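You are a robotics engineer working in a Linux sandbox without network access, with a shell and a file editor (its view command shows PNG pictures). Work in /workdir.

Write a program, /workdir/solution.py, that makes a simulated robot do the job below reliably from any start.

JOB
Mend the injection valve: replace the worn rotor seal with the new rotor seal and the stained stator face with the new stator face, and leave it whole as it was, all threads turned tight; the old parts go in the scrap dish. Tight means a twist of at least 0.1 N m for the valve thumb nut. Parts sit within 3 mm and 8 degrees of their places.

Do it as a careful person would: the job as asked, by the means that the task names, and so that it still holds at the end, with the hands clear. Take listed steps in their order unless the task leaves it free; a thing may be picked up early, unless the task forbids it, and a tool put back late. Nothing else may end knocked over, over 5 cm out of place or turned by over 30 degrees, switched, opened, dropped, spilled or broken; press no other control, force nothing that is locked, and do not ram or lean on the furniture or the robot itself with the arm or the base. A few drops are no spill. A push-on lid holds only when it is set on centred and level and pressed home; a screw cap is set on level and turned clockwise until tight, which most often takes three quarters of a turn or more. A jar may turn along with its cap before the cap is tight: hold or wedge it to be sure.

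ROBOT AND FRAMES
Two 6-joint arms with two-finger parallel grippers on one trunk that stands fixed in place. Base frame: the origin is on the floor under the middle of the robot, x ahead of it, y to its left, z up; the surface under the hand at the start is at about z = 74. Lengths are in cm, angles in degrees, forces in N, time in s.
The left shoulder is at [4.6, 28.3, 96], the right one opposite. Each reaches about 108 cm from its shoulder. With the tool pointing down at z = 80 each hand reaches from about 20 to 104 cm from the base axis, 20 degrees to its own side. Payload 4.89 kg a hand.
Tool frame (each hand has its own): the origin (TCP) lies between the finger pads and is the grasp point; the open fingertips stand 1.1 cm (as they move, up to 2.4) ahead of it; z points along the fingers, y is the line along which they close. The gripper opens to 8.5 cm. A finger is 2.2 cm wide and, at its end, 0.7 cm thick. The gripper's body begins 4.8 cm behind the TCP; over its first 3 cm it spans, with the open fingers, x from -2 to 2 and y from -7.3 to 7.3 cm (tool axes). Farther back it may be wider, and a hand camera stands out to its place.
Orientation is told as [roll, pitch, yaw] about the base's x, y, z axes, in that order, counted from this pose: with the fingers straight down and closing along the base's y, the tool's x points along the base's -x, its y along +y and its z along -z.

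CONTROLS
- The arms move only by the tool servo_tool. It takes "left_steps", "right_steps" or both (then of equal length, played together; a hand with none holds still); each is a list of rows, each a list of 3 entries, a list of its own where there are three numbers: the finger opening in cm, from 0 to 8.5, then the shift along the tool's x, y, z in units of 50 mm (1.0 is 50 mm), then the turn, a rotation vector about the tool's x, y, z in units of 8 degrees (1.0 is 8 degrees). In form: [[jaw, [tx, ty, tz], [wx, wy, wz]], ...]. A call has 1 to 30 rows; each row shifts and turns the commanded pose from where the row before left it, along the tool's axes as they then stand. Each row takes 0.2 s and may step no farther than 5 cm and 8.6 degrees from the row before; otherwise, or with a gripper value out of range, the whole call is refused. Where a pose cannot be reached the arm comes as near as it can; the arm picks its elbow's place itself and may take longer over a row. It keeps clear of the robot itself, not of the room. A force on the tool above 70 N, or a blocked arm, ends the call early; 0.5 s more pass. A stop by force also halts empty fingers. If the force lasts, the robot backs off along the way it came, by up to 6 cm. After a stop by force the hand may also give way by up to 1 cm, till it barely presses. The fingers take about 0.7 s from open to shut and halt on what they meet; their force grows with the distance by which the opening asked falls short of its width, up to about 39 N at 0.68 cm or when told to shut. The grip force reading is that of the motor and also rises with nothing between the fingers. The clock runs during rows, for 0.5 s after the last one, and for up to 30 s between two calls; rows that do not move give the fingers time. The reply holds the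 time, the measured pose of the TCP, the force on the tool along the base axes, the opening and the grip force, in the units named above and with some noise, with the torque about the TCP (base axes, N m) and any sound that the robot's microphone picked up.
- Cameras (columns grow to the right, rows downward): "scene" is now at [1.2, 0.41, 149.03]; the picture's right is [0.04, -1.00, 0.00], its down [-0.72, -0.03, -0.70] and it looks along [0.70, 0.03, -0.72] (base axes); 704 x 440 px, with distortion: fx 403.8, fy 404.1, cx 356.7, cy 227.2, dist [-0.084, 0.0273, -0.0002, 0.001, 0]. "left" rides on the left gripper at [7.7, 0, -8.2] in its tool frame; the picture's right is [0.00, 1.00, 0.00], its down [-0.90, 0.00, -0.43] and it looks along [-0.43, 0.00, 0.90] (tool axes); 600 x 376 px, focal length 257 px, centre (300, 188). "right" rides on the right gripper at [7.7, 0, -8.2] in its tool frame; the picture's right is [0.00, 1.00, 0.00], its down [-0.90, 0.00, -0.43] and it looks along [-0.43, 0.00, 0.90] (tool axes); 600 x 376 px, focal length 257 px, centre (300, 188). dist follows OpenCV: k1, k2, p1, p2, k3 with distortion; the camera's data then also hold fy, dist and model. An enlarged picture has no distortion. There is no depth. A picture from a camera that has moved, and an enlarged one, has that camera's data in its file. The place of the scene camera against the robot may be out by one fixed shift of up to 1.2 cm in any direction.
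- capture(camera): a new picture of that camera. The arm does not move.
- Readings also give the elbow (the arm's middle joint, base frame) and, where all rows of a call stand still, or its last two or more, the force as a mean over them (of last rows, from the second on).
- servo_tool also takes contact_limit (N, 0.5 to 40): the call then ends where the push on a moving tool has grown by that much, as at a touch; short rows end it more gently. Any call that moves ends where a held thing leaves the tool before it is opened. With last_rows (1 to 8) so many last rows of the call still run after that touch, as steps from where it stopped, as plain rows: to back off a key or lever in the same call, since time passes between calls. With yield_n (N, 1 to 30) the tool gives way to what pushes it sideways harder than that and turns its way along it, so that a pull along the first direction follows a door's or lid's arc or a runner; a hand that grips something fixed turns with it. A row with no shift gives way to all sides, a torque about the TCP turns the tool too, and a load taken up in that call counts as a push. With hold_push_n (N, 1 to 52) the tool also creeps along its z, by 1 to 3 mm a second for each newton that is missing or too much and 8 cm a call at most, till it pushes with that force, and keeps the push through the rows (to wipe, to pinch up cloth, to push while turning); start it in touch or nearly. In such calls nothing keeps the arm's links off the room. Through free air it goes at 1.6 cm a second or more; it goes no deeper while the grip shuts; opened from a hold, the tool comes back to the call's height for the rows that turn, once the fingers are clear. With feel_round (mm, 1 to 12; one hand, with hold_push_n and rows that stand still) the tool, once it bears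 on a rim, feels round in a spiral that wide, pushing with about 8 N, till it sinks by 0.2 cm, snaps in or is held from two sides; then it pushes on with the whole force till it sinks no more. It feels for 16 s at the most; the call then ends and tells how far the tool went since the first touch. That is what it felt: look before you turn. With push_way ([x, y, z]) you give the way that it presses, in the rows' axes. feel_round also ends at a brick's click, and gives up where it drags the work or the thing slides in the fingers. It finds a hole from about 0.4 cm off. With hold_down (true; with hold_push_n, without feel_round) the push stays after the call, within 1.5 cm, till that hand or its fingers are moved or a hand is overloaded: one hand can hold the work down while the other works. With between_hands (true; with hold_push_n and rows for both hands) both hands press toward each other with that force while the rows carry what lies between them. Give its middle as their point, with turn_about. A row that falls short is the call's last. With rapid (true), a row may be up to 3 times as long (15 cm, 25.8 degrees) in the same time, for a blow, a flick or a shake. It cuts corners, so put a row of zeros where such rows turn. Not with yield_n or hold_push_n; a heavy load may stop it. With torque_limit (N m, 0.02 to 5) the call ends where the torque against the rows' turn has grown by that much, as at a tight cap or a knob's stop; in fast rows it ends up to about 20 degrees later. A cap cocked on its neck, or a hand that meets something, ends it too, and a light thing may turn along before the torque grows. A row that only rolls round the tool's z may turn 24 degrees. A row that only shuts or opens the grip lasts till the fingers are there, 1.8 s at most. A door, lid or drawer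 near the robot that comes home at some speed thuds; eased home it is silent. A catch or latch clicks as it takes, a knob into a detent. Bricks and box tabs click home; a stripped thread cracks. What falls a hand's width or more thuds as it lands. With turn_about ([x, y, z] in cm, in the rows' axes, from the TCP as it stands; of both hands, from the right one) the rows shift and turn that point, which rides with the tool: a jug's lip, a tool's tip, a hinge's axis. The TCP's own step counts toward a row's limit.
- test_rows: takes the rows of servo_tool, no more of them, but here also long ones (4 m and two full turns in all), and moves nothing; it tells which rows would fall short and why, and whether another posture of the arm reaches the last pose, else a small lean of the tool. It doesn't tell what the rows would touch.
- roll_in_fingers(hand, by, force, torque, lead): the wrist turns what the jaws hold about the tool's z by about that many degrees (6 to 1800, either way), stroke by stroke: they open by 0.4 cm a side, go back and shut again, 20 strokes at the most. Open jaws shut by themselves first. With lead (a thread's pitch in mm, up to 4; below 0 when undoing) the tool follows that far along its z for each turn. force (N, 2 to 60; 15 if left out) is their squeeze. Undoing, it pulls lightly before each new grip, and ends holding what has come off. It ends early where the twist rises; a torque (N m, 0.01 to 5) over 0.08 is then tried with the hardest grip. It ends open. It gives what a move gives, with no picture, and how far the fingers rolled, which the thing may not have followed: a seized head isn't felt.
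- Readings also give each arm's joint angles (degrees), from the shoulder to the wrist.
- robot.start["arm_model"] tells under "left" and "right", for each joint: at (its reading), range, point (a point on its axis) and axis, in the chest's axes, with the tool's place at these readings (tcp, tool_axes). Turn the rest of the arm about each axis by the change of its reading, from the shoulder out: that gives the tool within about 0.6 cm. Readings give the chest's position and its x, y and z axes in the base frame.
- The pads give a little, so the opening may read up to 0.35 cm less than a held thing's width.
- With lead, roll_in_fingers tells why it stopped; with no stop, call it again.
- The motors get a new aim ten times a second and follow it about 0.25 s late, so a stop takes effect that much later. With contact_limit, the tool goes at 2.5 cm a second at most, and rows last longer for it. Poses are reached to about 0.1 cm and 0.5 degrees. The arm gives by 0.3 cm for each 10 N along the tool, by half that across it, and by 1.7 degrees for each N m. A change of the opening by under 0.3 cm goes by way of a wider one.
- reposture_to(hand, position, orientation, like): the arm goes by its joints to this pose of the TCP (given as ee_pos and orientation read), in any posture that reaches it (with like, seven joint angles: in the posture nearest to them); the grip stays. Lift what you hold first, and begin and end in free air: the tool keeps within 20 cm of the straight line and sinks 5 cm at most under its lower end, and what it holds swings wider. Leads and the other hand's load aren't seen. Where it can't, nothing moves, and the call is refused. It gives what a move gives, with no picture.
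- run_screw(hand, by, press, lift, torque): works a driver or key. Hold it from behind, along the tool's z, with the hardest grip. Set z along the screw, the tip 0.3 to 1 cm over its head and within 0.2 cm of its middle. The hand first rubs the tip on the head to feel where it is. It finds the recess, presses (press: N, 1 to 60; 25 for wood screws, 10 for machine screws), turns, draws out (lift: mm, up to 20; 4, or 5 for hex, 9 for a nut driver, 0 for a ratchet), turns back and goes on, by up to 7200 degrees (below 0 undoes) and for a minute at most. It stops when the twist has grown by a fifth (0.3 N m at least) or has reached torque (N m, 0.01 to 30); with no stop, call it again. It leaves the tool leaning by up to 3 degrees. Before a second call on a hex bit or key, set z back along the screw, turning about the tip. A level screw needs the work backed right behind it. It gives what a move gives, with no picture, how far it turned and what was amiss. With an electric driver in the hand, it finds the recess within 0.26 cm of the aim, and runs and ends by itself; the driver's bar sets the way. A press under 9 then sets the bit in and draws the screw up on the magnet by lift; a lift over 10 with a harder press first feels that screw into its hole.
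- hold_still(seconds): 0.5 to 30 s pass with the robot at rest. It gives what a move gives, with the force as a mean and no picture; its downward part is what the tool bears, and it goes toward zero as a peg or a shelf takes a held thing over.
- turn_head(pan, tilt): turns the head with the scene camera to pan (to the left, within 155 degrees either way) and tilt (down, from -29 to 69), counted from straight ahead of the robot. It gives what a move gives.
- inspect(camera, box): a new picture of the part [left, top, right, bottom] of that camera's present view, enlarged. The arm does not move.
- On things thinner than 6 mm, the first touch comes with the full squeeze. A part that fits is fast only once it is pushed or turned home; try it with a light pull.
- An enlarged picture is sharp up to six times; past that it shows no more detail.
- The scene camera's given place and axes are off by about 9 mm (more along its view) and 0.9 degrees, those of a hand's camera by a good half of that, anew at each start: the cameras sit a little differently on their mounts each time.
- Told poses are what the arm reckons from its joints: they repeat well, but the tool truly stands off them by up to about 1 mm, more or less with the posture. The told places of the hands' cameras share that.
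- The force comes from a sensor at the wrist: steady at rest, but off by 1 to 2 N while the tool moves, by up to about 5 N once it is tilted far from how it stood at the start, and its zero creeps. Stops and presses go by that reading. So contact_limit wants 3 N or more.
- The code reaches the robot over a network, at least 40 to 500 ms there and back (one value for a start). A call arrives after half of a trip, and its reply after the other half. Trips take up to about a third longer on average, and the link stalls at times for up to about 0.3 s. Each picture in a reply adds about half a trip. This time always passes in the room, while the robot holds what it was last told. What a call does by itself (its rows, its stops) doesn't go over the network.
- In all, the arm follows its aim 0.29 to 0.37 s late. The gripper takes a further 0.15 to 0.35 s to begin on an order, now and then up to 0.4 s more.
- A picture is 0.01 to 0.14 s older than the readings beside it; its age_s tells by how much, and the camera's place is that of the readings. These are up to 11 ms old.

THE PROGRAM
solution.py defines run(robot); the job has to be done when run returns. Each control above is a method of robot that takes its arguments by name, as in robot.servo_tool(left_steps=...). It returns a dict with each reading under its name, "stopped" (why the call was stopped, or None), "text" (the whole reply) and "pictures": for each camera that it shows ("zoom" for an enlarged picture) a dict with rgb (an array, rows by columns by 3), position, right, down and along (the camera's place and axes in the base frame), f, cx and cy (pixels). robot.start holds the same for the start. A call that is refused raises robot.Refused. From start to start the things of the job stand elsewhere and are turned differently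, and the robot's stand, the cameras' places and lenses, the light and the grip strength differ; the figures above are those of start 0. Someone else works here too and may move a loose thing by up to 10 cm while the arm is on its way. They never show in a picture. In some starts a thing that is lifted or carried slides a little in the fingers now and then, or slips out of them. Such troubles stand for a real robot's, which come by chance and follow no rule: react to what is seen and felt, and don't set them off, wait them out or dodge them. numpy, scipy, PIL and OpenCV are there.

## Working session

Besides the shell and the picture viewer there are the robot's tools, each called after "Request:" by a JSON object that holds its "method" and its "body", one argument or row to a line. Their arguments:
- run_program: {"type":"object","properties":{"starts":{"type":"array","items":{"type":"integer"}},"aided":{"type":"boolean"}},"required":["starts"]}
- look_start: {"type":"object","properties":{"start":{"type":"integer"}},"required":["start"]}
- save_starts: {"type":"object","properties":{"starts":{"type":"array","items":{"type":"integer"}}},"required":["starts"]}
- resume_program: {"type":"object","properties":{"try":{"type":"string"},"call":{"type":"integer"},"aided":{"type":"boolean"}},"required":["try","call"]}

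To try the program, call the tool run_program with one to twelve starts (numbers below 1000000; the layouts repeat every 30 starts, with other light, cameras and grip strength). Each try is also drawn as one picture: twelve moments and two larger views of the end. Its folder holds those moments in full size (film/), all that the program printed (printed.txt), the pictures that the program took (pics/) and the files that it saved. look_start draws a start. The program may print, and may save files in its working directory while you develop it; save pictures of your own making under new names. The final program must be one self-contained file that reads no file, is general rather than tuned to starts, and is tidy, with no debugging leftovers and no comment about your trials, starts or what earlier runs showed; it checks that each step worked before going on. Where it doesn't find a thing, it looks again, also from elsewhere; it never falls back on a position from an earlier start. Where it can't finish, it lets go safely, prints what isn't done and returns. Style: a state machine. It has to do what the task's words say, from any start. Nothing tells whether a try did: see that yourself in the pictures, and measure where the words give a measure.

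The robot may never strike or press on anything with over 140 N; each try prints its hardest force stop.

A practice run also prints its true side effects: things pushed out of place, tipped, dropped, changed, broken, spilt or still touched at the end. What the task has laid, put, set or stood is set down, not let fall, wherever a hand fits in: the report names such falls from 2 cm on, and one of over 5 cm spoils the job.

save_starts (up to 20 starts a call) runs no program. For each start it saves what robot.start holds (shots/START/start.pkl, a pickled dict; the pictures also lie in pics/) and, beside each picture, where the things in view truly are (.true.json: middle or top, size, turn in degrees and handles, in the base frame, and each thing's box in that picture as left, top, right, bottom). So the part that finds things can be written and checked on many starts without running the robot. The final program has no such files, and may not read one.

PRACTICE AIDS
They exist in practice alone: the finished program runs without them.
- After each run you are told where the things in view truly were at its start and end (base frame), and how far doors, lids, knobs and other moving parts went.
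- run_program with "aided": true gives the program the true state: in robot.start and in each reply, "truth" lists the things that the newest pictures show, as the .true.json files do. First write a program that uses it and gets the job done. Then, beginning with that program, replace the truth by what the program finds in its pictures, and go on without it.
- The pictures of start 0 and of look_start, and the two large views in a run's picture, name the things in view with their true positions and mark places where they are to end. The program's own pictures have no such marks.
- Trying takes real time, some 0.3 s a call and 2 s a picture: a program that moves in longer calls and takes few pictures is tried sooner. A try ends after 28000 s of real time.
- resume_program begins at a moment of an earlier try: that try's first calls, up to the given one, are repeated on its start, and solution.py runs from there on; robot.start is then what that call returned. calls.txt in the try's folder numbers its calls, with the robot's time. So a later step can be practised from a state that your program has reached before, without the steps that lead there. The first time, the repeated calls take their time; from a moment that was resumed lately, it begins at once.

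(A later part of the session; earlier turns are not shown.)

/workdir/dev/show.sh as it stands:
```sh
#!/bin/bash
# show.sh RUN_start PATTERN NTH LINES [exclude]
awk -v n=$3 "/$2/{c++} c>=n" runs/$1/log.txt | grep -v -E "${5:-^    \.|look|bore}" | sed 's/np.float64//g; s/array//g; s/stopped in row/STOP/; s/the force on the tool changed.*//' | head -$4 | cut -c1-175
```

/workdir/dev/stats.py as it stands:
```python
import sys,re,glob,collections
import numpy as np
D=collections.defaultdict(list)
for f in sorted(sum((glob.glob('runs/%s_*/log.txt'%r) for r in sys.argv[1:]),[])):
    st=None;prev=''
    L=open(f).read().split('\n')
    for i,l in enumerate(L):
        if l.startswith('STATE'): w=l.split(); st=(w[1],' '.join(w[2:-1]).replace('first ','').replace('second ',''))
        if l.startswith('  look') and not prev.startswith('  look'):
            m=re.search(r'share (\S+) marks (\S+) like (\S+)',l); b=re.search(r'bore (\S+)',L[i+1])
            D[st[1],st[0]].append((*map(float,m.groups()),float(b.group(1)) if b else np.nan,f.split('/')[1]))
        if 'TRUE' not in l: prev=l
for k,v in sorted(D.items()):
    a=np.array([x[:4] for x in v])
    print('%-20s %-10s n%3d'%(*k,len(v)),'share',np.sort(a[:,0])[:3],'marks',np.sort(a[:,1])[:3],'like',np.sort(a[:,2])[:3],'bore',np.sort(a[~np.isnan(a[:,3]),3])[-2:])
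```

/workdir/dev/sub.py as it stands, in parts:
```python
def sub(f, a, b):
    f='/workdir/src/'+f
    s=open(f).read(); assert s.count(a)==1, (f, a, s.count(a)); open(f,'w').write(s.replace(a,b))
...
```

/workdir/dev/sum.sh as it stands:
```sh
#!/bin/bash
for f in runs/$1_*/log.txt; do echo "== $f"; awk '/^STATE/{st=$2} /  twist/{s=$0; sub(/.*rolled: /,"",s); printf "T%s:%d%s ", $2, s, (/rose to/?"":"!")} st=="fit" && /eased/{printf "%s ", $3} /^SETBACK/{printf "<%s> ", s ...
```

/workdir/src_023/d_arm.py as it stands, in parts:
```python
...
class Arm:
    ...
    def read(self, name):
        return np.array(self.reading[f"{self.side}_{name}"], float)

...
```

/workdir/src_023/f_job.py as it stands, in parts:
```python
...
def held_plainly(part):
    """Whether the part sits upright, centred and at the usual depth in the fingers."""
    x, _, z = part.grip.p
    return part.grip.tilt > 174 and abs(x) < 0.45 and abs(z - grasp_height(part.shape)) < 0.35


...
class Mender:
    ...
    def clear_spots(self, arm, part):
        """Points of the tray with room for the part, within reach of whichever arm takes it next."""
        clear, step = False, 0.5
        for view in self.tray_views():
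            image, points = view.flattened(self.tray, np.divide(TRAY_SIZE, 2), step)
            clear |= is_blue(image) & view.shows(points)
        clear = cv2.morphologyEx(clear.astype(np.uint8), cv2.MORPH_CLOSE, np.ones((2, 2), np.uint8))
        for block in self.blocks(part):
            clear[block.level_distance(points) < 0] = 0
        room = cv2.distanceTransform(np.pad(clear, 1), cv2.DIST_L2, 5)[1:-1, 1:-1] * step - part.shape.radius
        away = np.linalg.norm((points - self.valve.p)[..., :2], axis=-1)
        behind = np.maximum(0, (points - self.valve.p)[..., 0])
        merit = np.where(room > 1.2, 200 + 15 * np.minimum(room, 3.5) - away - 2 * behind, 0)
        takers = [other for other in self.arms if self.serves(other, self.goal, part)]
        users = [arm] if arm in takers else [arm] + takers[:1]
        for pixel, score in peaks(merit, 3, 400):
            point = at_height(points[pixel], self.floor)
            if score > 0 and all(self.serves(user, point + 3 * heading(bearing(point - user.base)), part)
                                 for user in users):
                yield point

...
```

Request:
{"method": "run_program", "body": {
  "starts": [70,71,72,73,74,90,91,92,93,94],
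  "aided": true
}}

```text
start 70: the program ran to its end; ended at 1389 s after 773 calls; force stops 0; side effects: none; picture: runs/024_start70/film.png
truly, at the start (base frame, cm): new rotor seal middle [64.4, 17.4, 75.2], turned -11.0 degrees; new stator face middle [79.9, 25.5, 75.6], turned 103.0 degrees; valve stator middle [81.5, 5.0, 84.5], turned -90.0 degrees; valve thumb nut middle [81.5, 7.1, 86.4], turned -90.0 degrees; valve thumb nut middle [81.5, 2.9, 86.4], turned -90.0 degrees; stained stator face middle [81.5, 5.0, 82.6], turned -90.0 degrees; scrap dish top [86.0, -14.5, 75.0], turned -90.0 degrees
truly, at the end (base frame, cm): new rotor seal middle [81.5, 4.9, 82.2], turned 151.0 degrees; new stator face middle [81.5, 4.9, 82.6], turned 90.0 degrees; valve stator middle [81.5, 4.9, 84.5], turned -90.0 degrees; valve thumb nut middle [81.5, 7.1, 86.4], turned 98.0 degrees; valve thumb nut middle [81.5, 2.9, 86.4], turned 112.0 degrees; worn rotor seal middle [86.1, -10.6, 75.6], turned -90.0 degrees; stained stator face middle [85.9, -16.1, 76.0], turned -146.0 degrees; scrap dish top [86.0, -14.5, 75.0], turned -90.0 degrees
Setback: the first thumb nut was dropped on purpose
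Setback: the stained stator face was dropped on purpose
Setback: the new rotor seal was dropped on purpose
Setback: the stator was dropped on purpose
Setback: the second thumb nut was dropped on purpose
The valve is mended.

start 71: the program ran to its end; ended at 1938 s after 1279 calls; force stops 0; side effects: iv seal old was dropped, not set down; picture: runs/024_start71/film.png
truly, at the start (base frame, cm): new rotor seal middle [66.7, 13.1, 75.2], turned 5.0 degrees; new stator face middle [53.8, -0.5, 75.6], turned 120.0 degrees; valve stator middle [66.5, 0.0, 84.5], turned -90.0 degrees; valve thumb nut middle [66.5, 2.1, 86.4], turned -90.0 degrees; valve thumb nut middle [66.5, -2.1, 86.4], turned -90.0 degrees; stained stator face middle [66.5, 0.0, 82.6], turned -90.0 degrees; scrap dish top [71.0, -19.5, 75.0], turned -90.0 degrees; scrap dish middle [71.0, -19.5, 75.8], turned -90.0 degrees; valve body middle [66.5, 0.0, 80.7], turned -90.0 degrees; valve kit tray middle [63.5, 0.0, 74.5], turned -90.0 degrees
truly, at the end (base frame, cm): new rotor seal middle [66.5, 0.0, 82.2], turned -90.0 degrees; new stator face middle [66.5, 0.0, 82.6], turned 90.0 degrees; valve stator middle [66.5, 0.0, 84.5], turned -90.0 degrees; valve thumb nut middle [66.5, 2.1, 86.4], turned -3.0 degrees; valve thumb nut middle [56.5, -0.1, 75.6], turned -167.0 degrees; worn rotor seal middle [68.9, -15.2, 75.6], turned -163.0 degrees; stained stator face middle [70.9, -20.9, 76.0], turned -128.0 degrees; scrap dish top [71.0, -19.5, 75.0], turned -90.0 degrees
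Setback: the worn rotor seal was dropped on purpose
Setback: the new rotor seal was dropped on purpose
Setback: the stator was dropped on purpose
Setback: the first thumb nut was dropped on purpose
Setback: the second thumb nut was dropped on purpose
Stopping: there is no getting on with the second thumb nut
Not done: the second thumb nut is not fitted.

start 72: the program ran to its end; ended at 1506 s after 870 calls; force stops 0; side effects: iv face old was dropped, not set down; picture: runs/024_start72/film.png
truly, at the start (base frame, cm): new rotor seal middle [75.3, -2.2, 75.2], turned -115.0 degrees; new stator face middle [53.2, 2.4, 75.6], turned -104.0 degrees; valve stator middle [66.5, -5.0, 84.5], turned -90.0 degrees; valve thumb nut middle [66.5, -2.9, 86.4], turned -90.0 degrees; valve thumb nut middle [66.5, -7.1, 86.4], turned -90.0 degrees; stained stator face middle [66.5, -5.0, 82.6], turned -90.0 degrees; scrap dish top [71.0, -24.5, 75.0], turned -90.0 degrees; scrap dish middle [71.0, -24.5, 75.8], turned -90.0 degrees; valve body middle [66.5, -5.0, 80.7], turned -90.0 degrees; valve kit tray middle [63.5, -5.0, 74.5], turned -90.0 degrees
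truly, at the end (base frame, cm): new rotor seal middle [66.5, -4.9, 82.2], turned 150.0 degrees; new stator face middle [66.5, -4.9, 82.6], turned 90.0 degrees; valve stator middle [66.5, -4.9, 84.5], turned -90.0 degrees; valve thumb nut middle [66.5, -2.8, 86.4], turned 122.0 degrees; valve thumb nut middle [66.5, -7.0, 86.4], turned 94.0 degrees; worn rotor seal middle [71.1, -28.4, 75.6], turned 97.0 degrees; stained stator face middle [70.1, -23.3, 76.0], turned -84.0 degrees; scrap dish top [71.0, -24.4, 75.0], turned -90.0 degrees
Setback: the second thumb nut was dropped on purpose
Setback: the stator was dropped on purpose
Setback: the stained stator face was dropped on purpose
Setback: the new rotor seal was dropped on purpose
Setback: the new stator face was dropped on purpose
Setback: the first thumb nut was dropped on purpose
The valve is mended.

start 73: the program ran to its end; ended at 1006 s after 652 calls; force stops 0; side effects: none; picture: runs/024_start73/film.png
truly, at the start (base frame, cm): new rotor seal middle [66.3, 28.7, 75.2], turned 132.0 degrees; new stator face middle [63.2, 19.2, 75.6], turned -9.0 degrees; valve stator middle [71.5, 5.0, 84.5], turned -90.0 degrees; valve thumb nut middle [71.5, 7.1, 86.4], turned -90.0 degrees; valve thumb nut middle [71.5, 2.9, 86.4], turned -90.0 degrees; stained stator face middle [71.5, 5.0, 82.6], turned -90.0 degrees; scrap dish top [76.0, -14.5, 75.0], turned -90.0 degrees; scrap dish middle [76.0, -14.5, 75.8], turned -90.0 degrees; valve body middle [71.5, 5.0, 80.7], turned -90.0 degrees; valve kit tray middle [68.5, 5.0, 74.5], turned -90.0 degrees
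truly, at the end (base frame, cm): new stator face middle [71.5, 5.1, 82.6], turned -90.0 degrees; valve stator middle [71.5, 5.0, 84.5], turned -90.0 degrees; valve thumb nut middle [71.5, 7.1, 86.4], turned -149.0 degrees; valve thumb nut middle [71.5, 2.9, 86.4], turned 108.0 degrees; worn rotor seal middle [76.0, -10.6, 75.6], turned -63.0 degrees; stained stator face middle [76.0, -15.9, 76.0], turned -128.0 degrees; scrap dish top [76.0, -14.5, 75.0], turned -90.0 degrees
Setback: the second thumb nut was dropped on purpose
Setback: the stator was dropped on purpose
Setback: the stator has slid in the fingers
The valve is mended.

start 74: the program ran to its end; ended at 1214 s after 712 calls; force stops 0; side effects: none; picture: runs/024_start74/film.png
truly, at the start (base frame, cm): new rotor seal middle [75.2, 13.5, 75.2], turned 123.0 degrees; new stator face middle [64.5, 15.1, 75.6], turned 62.0 degrees; valve stator middle [76.5, -10.0, 84.5], turned -90.0 degrees; valve thumb nut middle [76.5, -7.9, 86.4], turned -90.0 degrees; valve thumb nut middle [76.5, -12.1, 86.4], turned -90.0 degrees; stained stator face middle [76.5, -10.0, 82.6], turned -90.0 degrees; scrap dish top [81.0, -29.5, 75.0], turned -90.0 degrees; scrap dish middle [81.0, -29.5, 75.8], turned -90.0 degrees; valve body middle [76.5, -10.0, 80.7], turned -90.0 degrees; valve kit tray middle [73.5, -10.0, 74.5], turned -90.0 degrees
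truly, at the end (base frame, cm): new rotor seal middle [76.5, -10.0, 82.2], turned 30.0 degrees; new stator face middle [76.4, -10.0, 82.6], turned -89.0 degrees; valve stator middle [76.4, -10.0, 84.5], turned -90.0 degrees; valve thumb nut middle [76.5, -7.9, 86.4], turned 115.0 degrees; valve thumb nut middle [76.5, -12.1, 86.4], turned 128.0 degrees; worn rotor seal middle [81.0, -25.5, 75.6], turned 94.0 degrees; stained stator face middle [81.0, -30.9, 76.0], turned -53.0 degrees; scrap dish top [81.0, -29.5, 75.0], turned -90.0 degrees
Setback: the stator was dropped on purpose
Setback: the stained stator face was dropped on purpose
Setback: the new rotor seal was dropped on purpose
Setback: the new stator face is not where it was
Setback: the new stator face was dropped on purpose
Setback: the second thumb nut was dropped on purpose
The valve is mended.

start 90: the program ran to its end; ended at 1166 s after 744 calls; force stops 0; side effects: none; picture: runs/024_start90/film.png
truly, at the start (base frame, cm): new rotor seal middle [70.3, 14.9, 75.2], turned -44.0 degrees; new stator face middle [61.9, 6.8, 75.6], turned 148.0 degrees; valve stator middle [76.5, 0.0, 84.5], turned -90.0 degrees; valve thumb nut middle [76.5, 2.1, 86.4], turned -90.0 degrees; valve thumb nut middle [76.5, -2.1, 86.4], turned -90.0 degrees; stained stator face middle [76.5, 0.0, 82.6], turned -90.0 degrees; scrap dish top [81.0, -19.5, 75.0], turned -90.0 degrees; scrap dish middle [81.0, -19.5, 75.8], turned -90.0 degrees; valve body middle [76.5, 0.0, 80.7], turned -90.0 degrees; valve kit tray middle [73.5, 0.0, 74.5], turned -90.0 degrees
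truly, at the end (base frame, cm): new rotor seal middle [76.4, 0.0, 82.2], turned -89.0 degrees; new stator face middle [76.4, 0.0, 82.6], turned 90.0 degrees; valve stator middle [76.4, 0.0, 84.5], turned -90.0 degrees; valve thumb nut middle [76.5, 2.1, 86.4], turned 113.0 degrees; valve thumb nut middle [76.5, -2.1, 86.4], turned 77.0 degrees; worn rotor seal middle [81.0, -15.6, 75.6], turned -95.0 degrees; stained stator face middle [81.0, -21.0, 76.0], turned -52.0 degrees; scrap dish top [81.0, -19.5, 75.0], turned -90.0 degrees
Setback: the stator was dropped on purpose
Setback: the stained stator face was dropped on purpose
Setback: the worn rotor seal was dropped on purpose
Setback: the new rotor seal was dropped on purpose
Setback: the new stator face is not seen in its place
Setback: the second thumb nut was dropped on purpose
The valve is mended.

start 91: the program ran to its end; ended at 982 s after 601 calls; force stops 0; side effects: none; picture: runs/024_start91/film.png
truly, at the start (base frame, cm): new rotor seal middle [73.0, 19.1, 75.2], turned -35.0 degrees; new stator face middle [64.0, 28.5, 75.6], turned -43.0 degrees; valve stator middle [71.5, 5.0, 84.5], turned -90.0 degrees; valve thumb nut middle [71.5, 7.1, 86.4], turned -90.0 degrees; valve thumb nut middle [71.5, 2.9, 86.4], turned -90.0 degrees; stained stator face middle [71.5, 5.0, 82.6], turned -90.0 degrees; scrap dish top [76.0, -14.5, 75.0], turned -90.0 degrees; scrap dish middle [76.0, -14.5, 75.8], turned -90.0 degrees; valve body middle [71.5, 5.0, 80.7], turned -90.0 degrees; valve kit tray middle [68.5, 5.0, 74.5], turned -90.0 degrees
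truly, at the end (base frame, cm): new stator face middle [71.5, 5.0, 82.6], turned -90.0 degrees; valve stator middle [71.5, 4.9, 84.5], turned -91.0 degrees; valve thumb nut middle [71.5, 7.1, 86.4], turned 91.0 degrees; valve thumb nut middle [71.5, 2.9, 86.4], turned 168.0 degrees; worn rotor seal middle [76.1, -10.6, 75.6], turned -83.0 degrees; stained stator face middle [76.0, -16.0, 76.0], turned -128.0 degrees; scrap dish top [76.0, -14.5, 75.0], turned -90.0 degrees
Setback: the first thumb nut was dropped on purpose
Setback: the stator was dropped on purpose
Setback: the new stator face was dropped on purpose
Setback: the stator was dropped on purpose
The valve is mended.

start 92: the program ran to its end; ended at 1288 s after 737 calls; force stops 0; side effects: none; picture: runs/024_start92/film.png
truly, at the start (base frame, cm): new rotor seal middle [52.3, 28.0, 75.2], turned -103.0 degrees; new stator face middle [63.1, 17.9, 75.6], turned -102.0 degrees; valve stator middle [66.5, 5.0, 84.5], turned -90.0 degrees; valve thumb nut middle [66.5, 7.1, 86.4], turned -90.0 degrees; valve thumb nut middle [66.5, 2.9, 86.4], turned -90.0 degrees; stained stator face middle [66.5, 5.0, 82.6], turned -90.0 degrees; scrap dish top [71.0, -14.5, 75.0], turned -90.0 degrees; scrap dish middle [71.0, -14.5, 75.8], turned -90.0 degrees; valve body middle [66.5, 5.0, 80.7], turned -90.0 degrees; valve kit tray middle [63.5, 5.0, 74.5], turned -90.0 degrees
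truly, at the end (base frame, cm): new stator face middle [66.6, 5.0, 82.6], turned 90.0 degrees; valve stator middle [66.6, 5.0, 84.5], turned 89.0 degrees; valve thumb nut middle [66.5, 7.1, 86.4], turned -170.0 degrees; valve thumb nut middle [66.5, 2.9, 86.4], turned 114.0 degrees; worn rotor seal middle [71.1, -10.5, 75.6], turned -82.0 degrees; stained stator face middle [71.1, -15.9, 76.0], turned -133.0 degrees; scrap dish top [71.0, -14.5, 75.0], turned -90.0 degrees
Setback: the first thumb nut was dropped on purpose
Setback: the first thumb nut slipped out
Setback: the new stator face has slid in the fingers
Setback: the new stator face was dropped on purpose
Setback: the stator was dropped on purpose
The valve is mended.

start 93: the program ran to its end; ended at 1161 s after 773 calls; force stops 0; side effects: iv face old was dropped, not set down; picture: runs/024_start93/film.png
truly, at the start (base frame, cm): new rotor seal middle [50.2, -2.3, 75.2], turned -66.0 degrees; new stator face middle [59.9, 15.5, 75.6], turned 151.0 degrees; valve stator middle [66.5, -10.0, 84.5], turned -90.0 degrees; valve thumb nut middle [66.5, -7.9, 86.4], turned -90.0 degrees; valve thumb nut middle [66.5, -12.1, 86.4], turned -90.0 degrees; stained stator face middle [66.5, -10.0, 82.6], turned -90.0 degrees; scrap dish top [71.0, -29.5, 75.0], turned -90.0 degrees; valve body middle [66.5, -10.0, 80.7], turned -90.0 degrees; scrap dish middle [71.0, -29.5, 75.8], turned -90.0 degrees; valve kit tray middle [63.5, -10.0, 74.5], turned -90.0 degrees
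truly, at the end (base frame, cm): new rotor seal middle [66.5, -9.9, 82.2], turned -89.0 degrees; new stator face middle [66.5, -9.9, 82.6], turned 90.0 degrees; valve stator middle [66.5, -10.0, 84.5], turned -90.0 degrees; valve thumb nut middle [66.5, -7.9, 86.4], turned 63.0 degrees; valve thumb nut middle [66.5, -12.1, 86.4], turned 3.0 degrees; worn rotor seal middle [71.0, -25.6, 75.6], turned 97.0 degrees; stained stator face middle [71.8, -30.6, 76.0], turned -54.0 degrees; scrap dish top [71.0, -29.5, 75.0], turned -90.0 degrees; scrap dish middle [71.0, -29.5, 75.8], turned -90.0 degrees
Setback: the stator was dropped on purpose
Setback: the stained stator face was dropped on purpose
Setback: the worn rotor seal was dropped on purpose
Setback: the new rotor seal was dropped on purpose
Setback: the stator was dropped on purpose
Setback: the first thumb nut was dropped on purpose
Setback: the second thumb nut was dropped on purpose
The valve is mended.

start 94: the program ran to its end; ended at 1250 s after 726 calls; force stops 0; side effects: none; picture: runs/024_start94/film.png
truly, at the start (base frame, cm): new rotor seal middle [73.4, 26.9, 75.2], turned 45.0 degrees; new stator face middle [72.1, 34.3, 75.6], turned -163.0 degrees; valve stator middle [81.5, 5.0, 84.5], turned -90.0 degrees; valve thumb nut middle [81.5, 7.1, 86.4], turned -90.0 degrees; valve thumb nut middle [81.5, 2.9, 86.4], turned -90.0 degrees; stained stator face middle [81.5, 5.0, 82.6], turned -90.0 degrees; scrap dish top [86.0, -14.5, 75.0], turned -90.0 degrees
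truly, at the end (base frame, cm): new rotor seal middle [81.5, 5.1, 82.2], turned 149.0 degrees; new stator face middle [81.6, 5.1, 82.6], turned 90.0 degrees; valve stator middle [81.6, 5.1, 84.5], turned -90.0 degrees; valve thumb nut middle [81.5, 7.1, 86.4], turned 134.0 degrees; valve thumb nut middle [81.5, 2.9, 86.4], turned 108.0 degrees; worn rotor seal middle [86.0, -10.5, 75.6], turned -98.0 degrees; stained stator face middle [86.1, -15.9, 76.0], turned -52.0 degrees; scrap dish top [86.0, -14.5, 75.0], turned -90.0 degrees
Setback: the second thumb nut was dropped on purpose
Setback: the stained stator face was dropped on purpose
Setback: the stator was dropped on purpose
Setback: the first thumb nut was dropped on purpose
Setback: the first thumb nut is not where it was
The valve is mended.
```

```bash
cd /workdir; grep -c UNEXPECTED runs/024_*/log.txt; dev/show.sh 024_start71 "INJECT second" 1 120
```

```text
runs/024_start70/log.txt:0
runs/024_start71/log.txt:0
runs/024_start72/log.txt:0
runs/024_start73/log.txt:0
runs/024_start74/log.txt:0
runs/024_start90/log.txt:0
runs/024_start91/log.txt:0
runs/024_start92/log.txt:0
runs/024_start93/log.txt:0
runs/024_start94/log.txt:0
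INJECT second thumb nut fit [-7.5 -6.3 90.9]
SETBACK the second thumb nut was dropped on purpose
STATE search second thumb nut right
      TRUE valve thumb nut [56.2, -1.2, 75.6] -165.0 86
  leads second thumb nut [(1.59, ([55.6, -1.3])), (1.56, ([55.6, -1.3])), (0.28, ([ 74.1, -22.2]))]
  lie [56.27 -1.44 75.42] [ 0.29 -0.96  0.05] rating 1.27
STATE found second thumb nut right
STATE pick_up second thumb nut right
  awkward 0.8 17 0 [3.39 1.99]
STATE deliver second thumb nut right
STATE stand_up second thumb nut right
STATE lay_aside second thumb nut right
      TRUE valve thumb nut [56.2, -1.2, 89.3] -164.0 89
STATE next_step second thumb nut right
STATE approach second thumb nut right
      TRUE valve thumb nut [56.5, -0.1, 75.6] -167.0 86
  lie [56.59 -0.42 75.5 ] [ 0.26 -0.97  0.04] rating 1.19
STATE found second thumb nut right
STATE pick_up second thumb nut right
  awkward 0.79 15 0 [3.37 1.97]
STATE deliver second thumb nut right
STATE stand_up second thumb nut right
STATE lay_aside second thumb nut right
      TRUE valve thumb nut [56.5, -0.1, 89.2] -166.0 89
STATE next_step second thumb nut right
STATE approach second thumb nut right
  lie [56.51 -0.41 75.37] [ 0.25 -0.97  0.04] rating 1.23
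STATE found second thumb nut right
STATE pick_up second thumb nut right
  awkward 0.8 15 0 [3.37 1.97]
STATE deliver second thumb nut right
STATE stand_up second thumb nut right
STATE lay_aside second thumb nut right
      TRUE valve thumb nut [56.4, -0.1, 89.3] -165.0 91
      TRUE valve thumb nut [56.5, -0.1, 89.3] -165.0 91
STATE next_step second thumb nut right
STATE approach second thumb nut right
  lie [56.46 -0.37 75.39] [ 0.26 -0.96  0.04] rating 1.17
STATE found second thumb nut right
STATE pick_up second thumb nut right
  awkward 0.8 15 0 [3.37 1.97]
STATE deliver second thumb nut right
STATE stand_up second thumb nut right
STATE lay_aside second thumb nut right
      TRUE valve thumb nut [56.5, -0.1, 89.2] -166.0 88
STATE next_step second thumb nut right
STATE approach second thumb nut right
      TRUE valve thumb nut [56.6, -0.1, 75.6] -167.0 86
  lie [56.57 -0.41 75.41] [ 0.25 -0.97  0.04] rating 1.17
STATE found second thumb nut right
STATE pick_up second thumb nut right
  awkward 0.8 15 0 [3.38 1.98]
STATE deliver second thumb nut right
STATE stand_up second thumb nut right
STATE lay_aside second thumb nut right
      TRUE valve thumb nut [56.5, -0.1, 89.3] -166.0 88
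STATE next_step second thumb nut right
STATE approach second thumb nut right
      TRUE valve thumb nut [56.6, -0.1, 75.6] -166.0 86
  lie [56.61 -0.43 75.4 ] [ 0.27 -0.96  0.03] rating 1.20
STATE found second thumb nut right
STATE pick_up second thumb nut right
  awkward 0.77 15 0 [3.36 1.96]
STATE deliver second thumb nut right
STATE stand_up second thumb nut right
STATE lay_aside second thumb nut right
      TRUE valve thumb nut [56.6, -0.2, 89.3] -165.0 89
STATE next_step second thumb nut right
STATE approach second thumb nut right
  lie [56.59 -0.43 75.41] [ 0.26 -0.97  0.04] rating 1.20
STATE found second thumb nut right
STATE pick_up second thumb nut right
  awkward 0.79 15 0 [3.38 1.98]
STATE deliver second thumb nut right
STATE stand_up second thumb nut right
STATE lay_aside second thumb nut right
      TRUE valve thumb nut [56.5, -0.1, 89.3] -165.0 89
STATE next_step second thumb nut right
STATE approach second thumb nut right
  lie [56.59 -0.42 75.38] [ 0.24 -0.97  0.04] rating 1.16
STATE found second thumb nut right
STATE pick_up second thumb nut right
  awkward 0.8 14 0 [3.38 1.98]
STATE deliver second thumb nut right
STATE stand_up second thumb nut right
STATE lay_aside second thumb nut right
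      TRUE valve thumb nut [56.6, -0.1, 89.2] -167.0 88
STATE next_step second thumb nut right
STATE approach second thumb nut right
  lie [56.63 -0.36 75.43] [ 0.25 -0.97  0.03] rating 1.18
STATE found second thumb nut right
STATE pick_up second thumb nut right
  awkward 0.74 15 0 [3.37 1.97]
STATE deliver second thumb nut right
STATE stand_up second thumb nut right
STATE lay_aside second thumb nut right
      TRUE valve thumb nut [56.6, -0.1, 89.2] -165.0 91
STATE next_step second thumb nut right
STATE approach second thumb nut right
  lie [56.5  -0.37 75.45] [ 0.26 -0.96  0.03] rating 1.18
STATE found second thumb nut right
STATE pick_up second thumb nut right
  awkward 0.8 15 0 [3.37 1.97]
STATE deliver second thumb nut right
STATE stand_up second thumb nut right
STATE lay_aside second thumb nut right
      TRUE valve thumb nut [56.4, -0.1, 89.2] -165.0 91
STATE next_step second thumb nut right
STATE approach second thumb nut right
  lie [56.48 -0.36 75.42] [ 0.25 -0.97  0.03] rating 1.20
STATE found second thumb nut right
STATE pick_up second thumb nut right
  awkward 0.8 15 0 [3.37 1.97]
STATE deliver second thumb nut right
STATE stand_up second thumb nut right
STATE lay_aside second thumb nut right
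      TRUE valve thumb nut [56.4, -0.1, 89.3] -166.0 88
STATE next_step second thumb nut right
STATE approach second thumb nut right
      TRUE valve thumb nut [56.5, -0.2, 75.6] -166.0 86
```

```bash
cd /workdir; dev/show.sh 024_start92 "INJECT stator" 1 70
```

```text
INJECT stator fit [-0.   0.  90.9]
SETBACK the stator was dropped on purpose
STATE search stator left
      TRUE valve stator [52.3, -0.1, 75.5] 30.0 0
      TRUE valve thumb nut [56.4, 4.4, 75.5] -139.0 0
  leads stator [(1.72, ([51.9, -0.3])), (0.86, ([81.4,  2.1])), (0.86, ([80.4, 23.5])), (0.85, ([81.3, 12. ])), (1.77, ([52. , -0.3])), (0.73, ([ 81. , -18.8])), (0.71, ([ 81.
  lie [5.237e+01 2.000e-02 7.557e+01] [ 0.   -0.07  1.  ] rating 1.33
STATE found stator left
STATE pick_up stator left
  room 1.6 1.19 38
      TRUE valve stator [52.4, -0.2, 76.8] 30.0 0
  ingrip stator [-0.02 -0.01  0.01] spin 0.1 tilt 0.3 share 0.99 marks 0.37
STATE deliver stator left
STATE fit stator left
      TRUE valve stator [66.5, 5.0, 88.8] 90.0 0
  grip [-0.01 -0.01  0.  ] spin 0.1 tilt 0.5 share 1.00
  eased to -0.0
      TRUE valve stator [66.5, 5.0, 84.5] 90.0 0
STATE next_step stator left
STATE approach first thumb nut left
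STATE found first thumb nut left
STATE pick_up first thumb nut left
  room 1.6 1.2 -232
      TRUE valve thumb nut [56.4, 4.4, 76.7] -139.0 1
  ingrip first thumb nut [ 0.04 -0.02 -0.02] spin -0.0 tilt 0.0 share 0.92 marks 0.00
STATE deliver first thumb nut left
STATE fit first thumb nut left
      TRUE valve thumb nut [66.5, 7.0, 88.9] -135.0 1
  grip [ 0.04 -0.02 -0.01] spin -6.9 tilt 0.3 share 0.95
  grip unslid [ 0.03 -0.02  0.  ] spin -7.4 share 0.95
  eased to 0.61
STATE screw_on first thumb nut left
  screw 0.52 False [0.04 0.06 0.02]
  screw 0.43 False [ 0.01 -0.07 -0.03]
  screw 0.35 False [ 0.06 -0.02  0.  ]
  screw 0.27 False [0.02 0.09 0.02]
  screw 0.18 False [-0.09  0.04  0.02]
  screw 0.1 False [0.06 0.05 0.02]
  screw 0.02 False [0.04 0.12 0.05]
  screw 0.0 True [ 0.13  0.1  -0.12]
  twist 0.25 ['time: 1082.0', 'fingers rolled: 82.0', 'strokes: 2', 'stopped: the twist at the wrist rose to the torque asked for']
  nut stands at 0.02
      TRUE valve thumb nut [66.5, 7.1, 86.4] -173.0 0
STATE next_step first thumb nut left
STATE approach second thumb nut left
STATE found second thumb nut left
STATE pick_up second thumb nut left
  room 1.6 1.17 -240
      TRUE valve thumb nut [56.6, 0.0, 76.8] 142.0 1
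  ingrip second thumb nut [-0.01 -0.01 -0.04] spin -0.0 tilt 0.0 share 0.92 marks 0.00
STATE deliver second thumb nut left
STATE fit second thumb nut left
      TRUE valve thumb nut [66.6, 3.0, 88.9] 149.0 1
  grip [-0.02 -0.01 -0.03] spin -0.9 tilt 0.2 share 0.95
  grip unslid [-0.04 -0.01  0.  ] spin 8.2 share 0.95
  eased to 0.58
STATE screw_on second thumb nut left
  screw 0.52 False [ 0.08 -0.01  0.03]
  screw 0.43 False [0.03 0.2  0.03]
  screw 0.35 False [0.02 0.09 0.03]
  screw 0.27 False [ 0.06 -0.04  0.01]
  screw 0.18 False [ 0.05  0.03 -0.01]
  screw 0.1 False [0.14 0.01 0.03]
  screw 0.02 False [0.09 0.03 0.02]
  screw 0.0 True [ 0.06  0.01 -0.11]
  twist 0.25 ['time: 1237.8', 'fingers rolled: 135.0', 'strokes: 3']
  twist 0.2 ['time: 1258.7', 'fingers rolled: 1.0', 'strokes: 2', 'stopped: the twist at the wrist rose to the torque asked for']
  nut stands at 0.01
      TRUE new rotor seal [66.6, 5.0, 82.2] 150.0 0
      TRUE new stator face [66.6, 5.0, 82.6] 90.0 0
```

```bash
cd /workdir; grep -H "slipped out" runs/*/printed.txt | sed 's/printed.txt:Setback: //' | sort | uniq -c; ls runs/024_start72; for r in 024_start71 024_start72 024_start93; do grep -n -A8 -E "INJECT (worn|stained)" runs/$r/log.txt | grep -v "^[0-9]*-    \." | cut -c1-170; done
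```

```text
      1 runs/014_start4/printed.txt:setback: the first thumb nut slipped out
      1 runs/014_start7/printed.txt:setback: the first thumb nut slipped out
      1 runs/015_start4/the stator slipped out
      1 runs/017_start0/the first thumb nut slipped out
      1 runs/017_start0/the stator slipped out
      1 runs/017_start3/the stator slipped out
      1 runs/017_start4/the first thumb nut slipped out
      1 runs/017_start4/the new stator face slipped out
      2 runs/017_start5/the stator slipped out
      1 runs/018_start3/the new rotor seal slipped out
      1 runs/018_start9/the stator slipped out
      1 runs/021_start37/the new stator face slipped out
      1 runs/022_start32/the second thumb nut slipped out
      1 runs/022_start34/printed.txt:Stopping: the stator slipped out
     10 runs/022_start34/the stator slipped out
      1 runs/022_start37/the first thumb nut slipped out
      1 runs/022_start39/the first thumb nut slipped out
      1 runs/023_start62/the first thumb nut slipped out
      1 runs/023_start63/the stator slipped out
      1 runs/023_start66/the new stator face slipped out
      1 runs/023_start68/the second thumb nut slipped out
      2 runs/023_start68/the stator slipped out
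      1 runs/024_start92/the first thumb nut slipped out
calls.txt
film
film.png
log.txt
pics
printed.txt
solution.py
280:INJECT worn rotor seal discard [  4.  -17.6  92.6]
281-SETBACK the worn rotor seal was dropped on purpose
283-STATE search worn rotor seal right
286-      TRUE worn rotor seal [68.9, -15.2, 75.6] -163.0 180
287-      TRUE stained stator face [70.9, -21.0, 76.0] -128.0 0
288-  leads worn rotor seal [(0.97, array([62.2, -6.4])), (0.92, array([71.,  6.])), (0.91, array([71. , -6.4])), (0.79, array([62.5,  5.8])), (1.38, array([ 69.2, -15.3]
463:INJECT stained stator face discard [  3.9 -19.4  92.9]
464-SETBACK the stained stator face was dropped on purpose
466-STATE search stained stator face right
468-      TRUE stained stator face [70.1, -23.3, 76.0] -84.0 0
469-  leads stained stator face [(0.65, array([80.2, 13.5])), (0.55, array([81.2,  2.2])), (0.4, array([74.2, -0.8])), (0.4, array([80.1, 19.2])), (1.52, array([ 70.5, -2
284:INJECT stained stator face discard [  4.6 -20.9  90.8]
285-SETBACK the stained stator face was dropped on purpose
287-STATE search stained stator face right
290-      TRUE stained stator face [71.8, -30.6, 76.0] -54.0 0
291-  leads stained stator face [(0.61, array([48.6, -3.6])), (0.48, array([80.4,  9.4])), (0.32, array([81.1,  0.6])), (1.64, array([ 71.9, -30.6])), (0.54, array([48.2,
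--
331:INJECT worn rotor seal discard [  4.5 -15.6  80.5]
332-SETBACK the worn rotor seal was dropped on purpose
334-STATE search worn rotor seal right
337-      TRUE worn rotor seal [71.0, -25.6, 75.6] 97.0 0
338-  leads worn rotor seal [(0.87, array([ 62.1, -16.2])), (0.8, array([70.8, -3.6])), (0.77, array([56.5, 14.8])), (0.74, array([ 70.8, -16.1])), (1.52, array([ 71. , -
```

```bash
cd /workdir; cat > /tmp/e.py <<'EOF'
exec(open('/workdir/dev/sub.py').read())
F='/workdir/src/f_job.py'
sub(F,"""        merit = np.where(room > 1.2, 200 + 15 * np.minimum(room, 3.5) - away - 2 * behind, 0)
""","""        wanted = 3.5 if held_plainly(part) else 7.0     # a part that lies awry may be taken from one side only
        merit = np.where(room > 1.2, 200 + 15 * np.minimum(room, wanted) - away - 2 * behind, 0)
""")
EOF
cat dev/sub.py; python3 /tmp/e.py; grep -n "wanted" src/f_job.py; ./dev/sum.sh 024 | cut -c1-600; python3 dev/stats.py 024
```

```text
def sub(f, a, b):
    f='/workdir/src/'+f
    s=open(f).read(); assert s.count(a)==1, (f, a, s.count(a)); open(f,'w').write(s.replace(a,b))
def between(f, a, b, new):
    f='/workdir/src/'+f
    s=open(f).read(); assert s.count(a)==1, (f,a,s.count(a)); i=s.index(a); j=s.index(b,i+len(a)); open(f,'w').write(s[:i]+new+s[j:])
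== runs/024_start70/log.txt
<the first thumb nut was dropped on purpose> <the stained stator face was dropped on purpose> <the new rotor seal was dropped on purpose> -0.01 -0.01 <the stator was dropped on purpose> -0.01 0.6 T0.25:46 @0.0 <the second thumb nut was dropped on purpose> 0.6 T0.25:19 @0.02 
== runs/024_start71/log.txt
<the worn rotor seal was dropped on purpose> <the new rotor seal was dropped on purpose> 0.03 -0.05 <the stator was dropped on purpose> -0.02 <the first thumb nut was dropped on purpose> 0.62 T0.25:135! T0.2:34 @-0.02 <the second thumb nut was dropped on purpose> 
== runs/024_start72/log.txt
<the second thumb nut was dropped on purpose> <the stator was dropped on purpose> <the stained stator face was dropped on purpose> <the new rotor seal was dropped on purpose> -0.02 <the new stator face was dropped on purpose> -0.01 0.01 <the first thumb nut was dropped on purpose> 0.62 T0.25:135! T0.2:33 @0.01 0.63 T0.25:135! T0.2:13 @-0.01 
== runs/024_start73/log.txt
<the second thumb nut was dropped on purpose> <the stator was dropped on purpose> -0.02 -0.02 <the stator has slid in the fingers> 0.02 0.61 T0.25:8 @-0.02 0.62 T0.25:20 @-0.01 
== runs/024_start74/log.txt
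<the stator was dropped on purpose> <the stained stator face was dropped on purpose> <the new rotor seal was dropped on purpose> -0.05 <the new stator face is not where it was> <the new stator face was dropped on purpose> -0.03 -0.0 0.58 T0.25:135! T0.2:33 @-0.02 <the second thumb nut was dropped on purpose> 0.65 T0.25:135! T0.2:13 @-0.02 
== runs/024_start90/log.txt
<the stator was dropped on purpose> <the stained stator face was dropped on purpose> <the worn rotor seal was dropped on purpose> <the new rotor seal was dropped on purpose> 0.0 -0.03 <the new stator face is not seen in its place> 0.02 0.6 T0.25:135! T0.2:0 @0.01 <the second thumb nut was dropped on purpose> 0.59 T0.25:135! T0.2:1 @0.0 
== runs/024_start91/log.txt
<the first thumb nut was dropped on purpose> <the stator was dropped on purpose> -0.03 <the new stator face was dropped on purpose> <the stator was dropped on purpose> 0.6 T0.25:135! T0.2:1 @0.02 0.61 T0.25:135! T0.2:30 @0.02 
== runs/024_start92/log.txt
<the first thumb nut was dropped on purpose> <the first thumb nut slipped out> -0.03 <the new stator face has slid in the fingers> <the new stator face was dropped on purpose> -0.04 <the stator was dropped on purpose> -0.0 0.61 T0.25:82 @0.02 0.58 T0.25:135! T0.2:1 @0.01 
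== runs/024_start93/log.txt
<the stator was dropped on purpose> <the stained stator face was dropped on purpose> <the worn rotor seal was dropped on purpose> <the new rotor seal was dropped on purpose> -0.01 -0.03 <the stator was dropped on purpose> <the first thumb nut was dropped on purpose> 0.58 T0.25:16 @0.02 <the second thumb nut was dropped on purpose> 0.59 T0.25:30 @0.01 
== runs/024_start94/log.txt
<the second thumb nut was dropped on purpose> <the stained stator face was dropped on purpose> -0.01 -0.08 <the stator was dropped on purpose> -0.03 <the first thumb nut was dropped on purpose> <the first thumb nut is not where it was> 0.6 T0.25:135! T0.2:26 @-0.02 0.63 T0.25:135! T0.2:16 @0.0 
new rotor seal       approach   n 12 share [0.73 0.88 0.9 ] marks [0.42 0.44 0.47] like [0.26 0.4  0.98] bore [-0.  0.]
new rotor seal       fit        n 10 share [0.62 0.65 0.68] marks [0.27 0.29 0.32] like [0.79 0.82 0.83] bore [0.01 0.07]
new rotor seal       pick_up    n 16 share [0.65 0.67 0.7 ] marks [0.44 0.45 0.47] like [0.85 0.86 0.87] bore [0.05 0.05]
new rotor seal       search     n  6 share [1.   1.   1.02] marks [0.43 0.44 0.45] like [0.25 0.99 0.99] bore [-0.  0.]
new stator face      approach   n 13 share [0.   0.09 0.09] marks [0.03 0.07 0.1 ] like [0. 0. 0.] bore [-0.08 -0.02]
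new stator face      fit        n  9 share [0.3  0.72 0.75] marks [0.13 0.25 0.26] like [0.83 0.89 0.91] bore [0.03 0.06]
new stator face      found      n  2 share [0.78 0.79] marks [0.23 0.26] like [0.93 0.97] bore [-0.04 -0.02]
new stator face      pick_up    n 15 share [0.   0.88 0.89] marks [0.03 0.44 0.45] like [0.   0.83 0.85] bore [-0.04 -0.02]
new stator face      search     n  7 share [0.85 1.   1.  ] marks [0.31 0.47 0.48] like [0.94 0.96 0.96] bore [-0.11 -0.06]
stained stator face  discard    n  8 share [1. 1. 1.] marks [0.47 0.47 0.47] like [0.77 0.82 0.82] bore [-0.87 -0.75]
stained stator face  found      n  3 share [0.98 0.98 0.99] marks [0.33 0.34 0.37] like [0.96 0.96 0.97] bore [-0.65 -0.4 ]
stained stator face  lift_off   n 13 share [0.96 0.97 0.97] marks [0.25 0.25 0.27] like [0.95 0.95 0.95] bore [-0.56 -0.52]
stained stator face  search     n  6 share [0.99 1.   1.  ] marks [0.38 0.4  0.41] like [0.86 0.86 0.95] bore [-0.65 -0.51]
stator               approach   n 13 share [0.55 1.   1.  ] marks [0.16 0.37 0.38] like [0.76 0.89 0.89] bore [0. 0.]
stator               fit        n  8 share [0.86 0.99 0.99] marks [0.38 0.38 0.39] like [0.8  0.89 0.89] bore [0. 0.]
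stator               found      n  4 share [0.99 1.   1.  ] marks [0.39 0.39 0.4 ] like [0.93 0.93 0.94] bore [0. 0.]
stator               lay_aside  n 10 share [1. 1. 1.] marks [0.38 0.38 0.39] like [0.76 0.89 0.9 ] bore [0. 0.]
stator               lift_off   n 12 share [0.99 0.99 0.99] marks [0.35 0.35 0.36] like [0.85 0.9  0.91] bore [0. 0.]
stator               pick_up    n 19 share [0.93 0.93 0.93] marks [0.35 0.35 0.37] like [0.15 0.5  0.84] bore [0. 0.]
stator               search     n 11 share [1. 1. 1.] marks [0.37 0.37 0.38] like [0.6  0.88 0.89] bore [0. 0.]
thumb nut            approach   n 28 share [0.92 0.92 0.92] marks [0. 0. 0.] like [0.84 0.91 0.93] bore [0.01 0.01]
thumb nut            check_dish n 18 share [0.8  0.96 0.98] marks [0.1  0.11 0.11] like [0.27 0.83 0.84] bore [0.01 0.02]
thumb nut            lay_aside  n 20 share [0.95 0.95 0.95] marks [0. 0. 0.] like [0.94 0.96 0.98] bore [0.01 0.01]
thumb nut            pick_up    n 35 share [0.47 0.63 0.66] marks [0. 0. 0.] like [0.79 0.85 0.89] bore [0.01 0.02]
thumb nut            screw_on   n 19 share [0.71 0.73 0.82] marks [0.24 0.26 0.28] like [0.31 0.36 0.41] bore [0. 0.]
thumb nut            search     n  9 share [0.92 0.92 0.95] marks [0. 0. 0.] like [0.99 1.   1.  ] bore [0. 0.]
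thumb nut            unscrew    n 20 share [0.32 0.45 0.47] marks [0.18 0.18 0.21] like [0.34 0.38 0.39] bore [0. 0.]
worn rotor seal      discard    n  8 share [0.78 0.85 0.87] marks [0.11 0.11 0.12] like [0.24 0.55 0.83] bore [0.01 0.01]
worn rotor seal      found      n  1 share [0.57] marks [0.12] like [0.96] bore [-0.01]
worn rotor seal      lift_off   n 11 share [0.59 0.59 0.61] marks [0.07 0.07 0.07] like [0.5  0.73 0.74] bore [-0.03  0.07]
worn rotor seal      search     n  5 share [1. 1. 1.] marks [0.01 0.01 0.01] like [0.71 0.74 0.81] bore [1.24 1.39]Traceback (most recent call last):
  File "/tmp/e.py", line 3, in <module>
    sub(F,"""        merit = np.where(room > 1.2, 200 + 15 * np.minimum(room, 3.5) - away - 2 * behind, 0)
    ~~~^^^^^^^^^^^^^^^^^^^^^^^^^^^^^^^^^^^^^^^^^^^^^^^^^^^^^^^^^^^^^^^^^^^^^^^^^^^^^^^^^^^^^^^^^^^^^^^^^^^
    ""","""        wanted = 3.5 if held_plainly(part) else 7.0     # a part that lies awry may be taken from one side only
    ^^^^^^^^^^^^^^^^^^^^^^^^^^^^^^^^^^^^^^^^^^^^^^^^^^^^^^^^^^^^^^^^^^^^^^^^^^^^^^^^^^^^^^^^^^^^^^^^^^^^^^^^^^^^^^^^^^^^^^
            merit = np.where(room > 1.2, 200 + 15 * np.minimum(room, wanted) - away - 2 * behind, 0)
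            ^^^^^^^^^^^^^^^^^^^^^^^^^^^^^^^^^^^^^^^^^^^^^^^^^^^^^^^^^^^^^^^^^^^^^^^^^^^^^^^^^^^^^^^^
    """)
    ^^^^
  File "<string>", line 3, in sub
FileNotFoundError: [Errno 2] No such file or directory: '/workdir/src//workdir/src/f_job.py'
```

```bash
cd /workdir; dev/show.sh 024_start90 "INJECT new rotor" 1 75 "^    \.|bore"; echo; dev/show.sh 024_start94 "INJECT first" 1 40 "^    \.|bore"
```

```text
INJECT new rotor seal pick_up [-6.3 14.9 83.9]
SETBACK the new rotor seal was dropped on purpose
STATE search new rotor seal right
      TRUE new rotor seal [70.3, 14.9, 75.2] -43.0 0
  leads new rotor seal [(1.91, ([71. , 14.2])), (0.73, ([91.4,  8.9])), (0.69, ([91.6, 15.8])), (0.64, ([90.3, 13.3])), (0.64, ([91.6,  8.8])), (0.63, ([ 90. , -14.4])), (0.62
  lie [70.23 14.92 75.11] [0.   0.05 1.  ] rating 1.28
  look [70.22 14.9  75.76] off [-0.01 -0.02  0.  ] spin -13.1 tilt 0.0 share 1.00 marks 0.44 like 0.25
  look [70.18 14.92 75.76] off [-0.05  0.    0.  ] spin -12.6 tilt 0.0 share 0.68 marks 0.41 like 0.25
  look [69.92 14.7  75.76] off [-0.31 -0.22  0.  ] spin 2.9 tilt 0.0 share 0.45 marks 0.04 like 0.28
  look [70.2  14.88 75.76] off [-0.03 -0.03  0.  ] spin -13.2 tilt 0.0 share 0.75 marks 0.48 like 0.42
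STATE found new rotor seal right
STATE pick_up new rotor seal right
  room 1.6 1.2 -210
  look [70.25 14.91 75.76] off [0.05 0.02 0.  ] spin -13.2 tilt 0.0 share 0.77 marks 0.48 like 0.85
      TRUE new rotor seal [70.2, 14.9, 76.4] -43.0 0
  ingrip new rotor seal [ 0.09  0.04 -0.1 ] spin 0.4 tilt 0.0 share 0.70 marks 0.46
STATE deliver new rotor seal right
STATE fit new rotor seal right
      TRUE new rotor seal [76.4, 0.0, 88.5] -89.0 0
  grip [-0.06 -0.02  0.06] spin -0.3 tilt 0.2 share 0.77
  grip unslid [-0.01 -0.01 -0.  ] spin -0.1 share 0.72
  eased to 0.0
      TRUE new rotor seal [76.5, 0.0, 82.2] -89.0 0
  look [7.643e+01 2.000e-02 8.276e+01] off [-0.02 -0.01  0.  ] spin 60.9 tilt 0.0 share 0.62 marks 0.43 like 0.85
STATE next_step new rotor seal right
STATE approach new stator face right
  look [61.88  6.8  76.46] off [-1.13  0.27  0.  ] spin -31.8 tilt 0.0 share 1.00 marks 0.48 like 0.94
STATE found new stator face right
STATE pick_up new stator face right
  room 1.6 1.19 30
  look [61.85  6.82 76.46] off [-0.03  0.01  0.  ] spin -31.8 tilt 0.0 share 0.91 marks 0.48 like 0.95
      TRUE new stator face [62.0, 6.8, 76.8] 148.0 0
  ingrip new stator face [-0.01  0.01  0.01] spin -0.0 tilt 0.2 share 0.83 marks 0.45
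STATE deliver new stator face right
STATE fit new stator face right
      TRUE new stator face [76.5, 0.0, 88.9] 90.0 0
  grip [-0.02  0.    0.02] spin -0.0 tilt 0.3 share 0.74
  eased to -0.03
      TRUE new stator face [76.5, 0.0, 82.6] 90.0 0
  look [7.642e+01 3.000e-02 8.349e+01] off [-0.01  0.02  0.03] spin 42.5 tilt 0.5 share 0.30 marks 0.13 like 0.94
  look [75.82  0.78 83.88] off [-0.61  0.76  0.42] spin 21.3 tilt 7.0 share 0.12 marks 0.13 like 0.89
  look [75.64 -0.46 84.22] off [-0.8  -0.47  0.76] spin 48.2 tilt 5.3 share 0.07 marks 0.16 like 0.80
SETBACK the new stator face is not seen in its place
STATE next_step new stator face right
STATE approach new stator face right
  look [76.37  0.   83.55] off [-0.06 -0.01  0.09] spin 89.9 tilt 0.5 share 0.86 marks 0.26 like 0.86
STATE found new stator face right
  look [7.640e+01 1.000e-02 8.351e+01] off [-0.04 -0.01  0.05] spin 89.9 tilt 0.5 share 0.79 marks 0.23 like 0.93
STATE next_step new stator face right
STATE approach stator right
  look [ 66.94 -12.4   76.36] off [-0.01 -0.    0.  ] spin -84.8 tilt 0.0 share 1.00 marks 0.39 like 0.92
STATE found stator right
STATE pick_up stator right
  room 1.6 1.2 15
  look [ 66.93 -12.35  76.36] off [-0.01  0.05  0.  ] spin 95.2 tilt 0.0 share 0.99 marks 0.39 like 0.89
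      TRUE valve stator [67.0, -12.4, 76.7] -85.0 0
  ingrip stator [ 0.01  0.01 -0.01] spin 0.0 tilt 0.2 share 0.91 marks 0.39
STATE deliver stator right
STATE fit stator right
      TRUE valve stator [76.4, 0.0, 88.9] -90.0 0
  grip [ 0.    0.01 -0.01] spin 0.0 tilt 0.3 share 0.94
  eased to 0.02
  look [7.641e+01 3.000e-02 8.537e+01] off [0.01 0.02 0.01] spin 90.3 tilt 0.2 share 1.00 marks 0.40 like 0.92
STATE next_step stator right
STATE approach first thumb nut right
  look [66.96  0.14 76.36] off [ 0.01 -0.02  0.  ] spin -0.0 tilt 0.0 share 1.00 marks 0.00 like 0.84
STATE found first thumb nut right
STATE pick_up first thumb nut right
  room 1.6 1.15 -218
  look [66.96  0.16 76.36] off [0.   0.01 0.  ] spin 0.0 tilt 0.0 share 0.95 marks 0.00 like 1.00
      TRUE valve thumb nut [67.0, 0.1, 76.7] 119.0 0
  ingrip first thumb nut [ 0.01  0.   -0.04] spin 0.0 tilt 0.0 share 0.92 marks 0.00
STATE deliver first thumb nut right
STATE fit first thumb nut right
      TRUE valve thumb nut [76.4, 2.1, 88.9] 149.0 0

INJECT first thumb nut fit [-10.1  -0.   91. ]
SETBACK the first thumb nut was dropped on purpose
STATE search first thumb nut left
      TRUE valve thumb nut [66.5, 10.3, 75.6] -148.0 86
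  leads first thumb nut [(1.48, ([66. , 10.4])), (0.88, ([69.8, -0.3])), (0.31, ([64.3,  9.3])), (1.41, ([66. , 10.4])), (0.91, ([69.8, -0.3])), (0.31, ([64.3,  9.3]))]
  lie [66.62 10.15 75.51] [ 0.57 -0.82  0.02] rating 1.37
STATE found first thumb nut left
STATE pick_up first thumb nut left
  awkward 0.96 -55 0 [3.4 2. ]
STATE deliver first thumb nut left
STATE stand_up first thumb nut left
      TRUE valve thumb nut [66.5, 10.3, 89.1] -148.0 86
  test_rows 9 every row is in reach
STATE next_step first thumb nut left
STATE approach first thumb nut left
      TRUE valve thumb nut [69.9, 6.0, 75.5] 138.0 0
  lie [69.88  6.01 75.73] [-0.02  0.01  1.  ] rating 1.41
  look [69.91  5.99 76.41] off [ 0.03 -0.03  0.  ] spin 0.0 tilt 0.0 share 1.00 marks 0.00 like 1.00
STATE found first thumb nut left
STATE pick_up first thumb nut left
  room 1.6 1.2 -232
  look [69.89  5.86 76.41] off [-0.02 -0.12  0.  ] spin 0.0 tilt 0.0 share 0.47 marks 0.00 like 0.98
  look [70.36  5.33 76.41] off [ 0.45 -0.65  0.  ] spin 0.0 tilt 0.0 share 0.34 marks 0.00 like 0.79
  look [70.36  5.33 76.41] off [ 0.45 -0.65  0.  ] spin 0.0 tilt 0.0 share 0.34 marks 0.00 like 0.79
SETBACK the first thumb nut is not where it was
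STATE next_step first thumb nut left
STATE approach first thumb nut left
  lie [69.91  6.   75.74] [-0.03  0.01  1.  ] rating 1.42
  look [69.93  5.99 76.41] off [ 0.02 -0.01  0.  ] spin 0.0 tilt 0.0 share 0.97 marks 0.00 like 1.00
STATE found first thumb nut left
STATE pick_up first thumb nut left
  room 1.6 1.2 -255
      TRUE valve thumb nut [69.9, 6.0, 76.7] 138.0 1
  ingrip first thumb nut [-0.    0.03 -0.01] spin -0.0 tilt 0.0 share 0.97 marks 0.00
STATE deliver first thumb nut left
STATE fit first thumb nut left
      TRUE valve thumb nut [81.5, 7.1, 88.9] 168.0 1
  grip [-0.02  0.03  0.01] spin -4.3 tilt 0.2 share 1.00
  grip unslid [-0.    0.03 -0.  ] spin -4.8 share 1.00
  eased to 0.6
```

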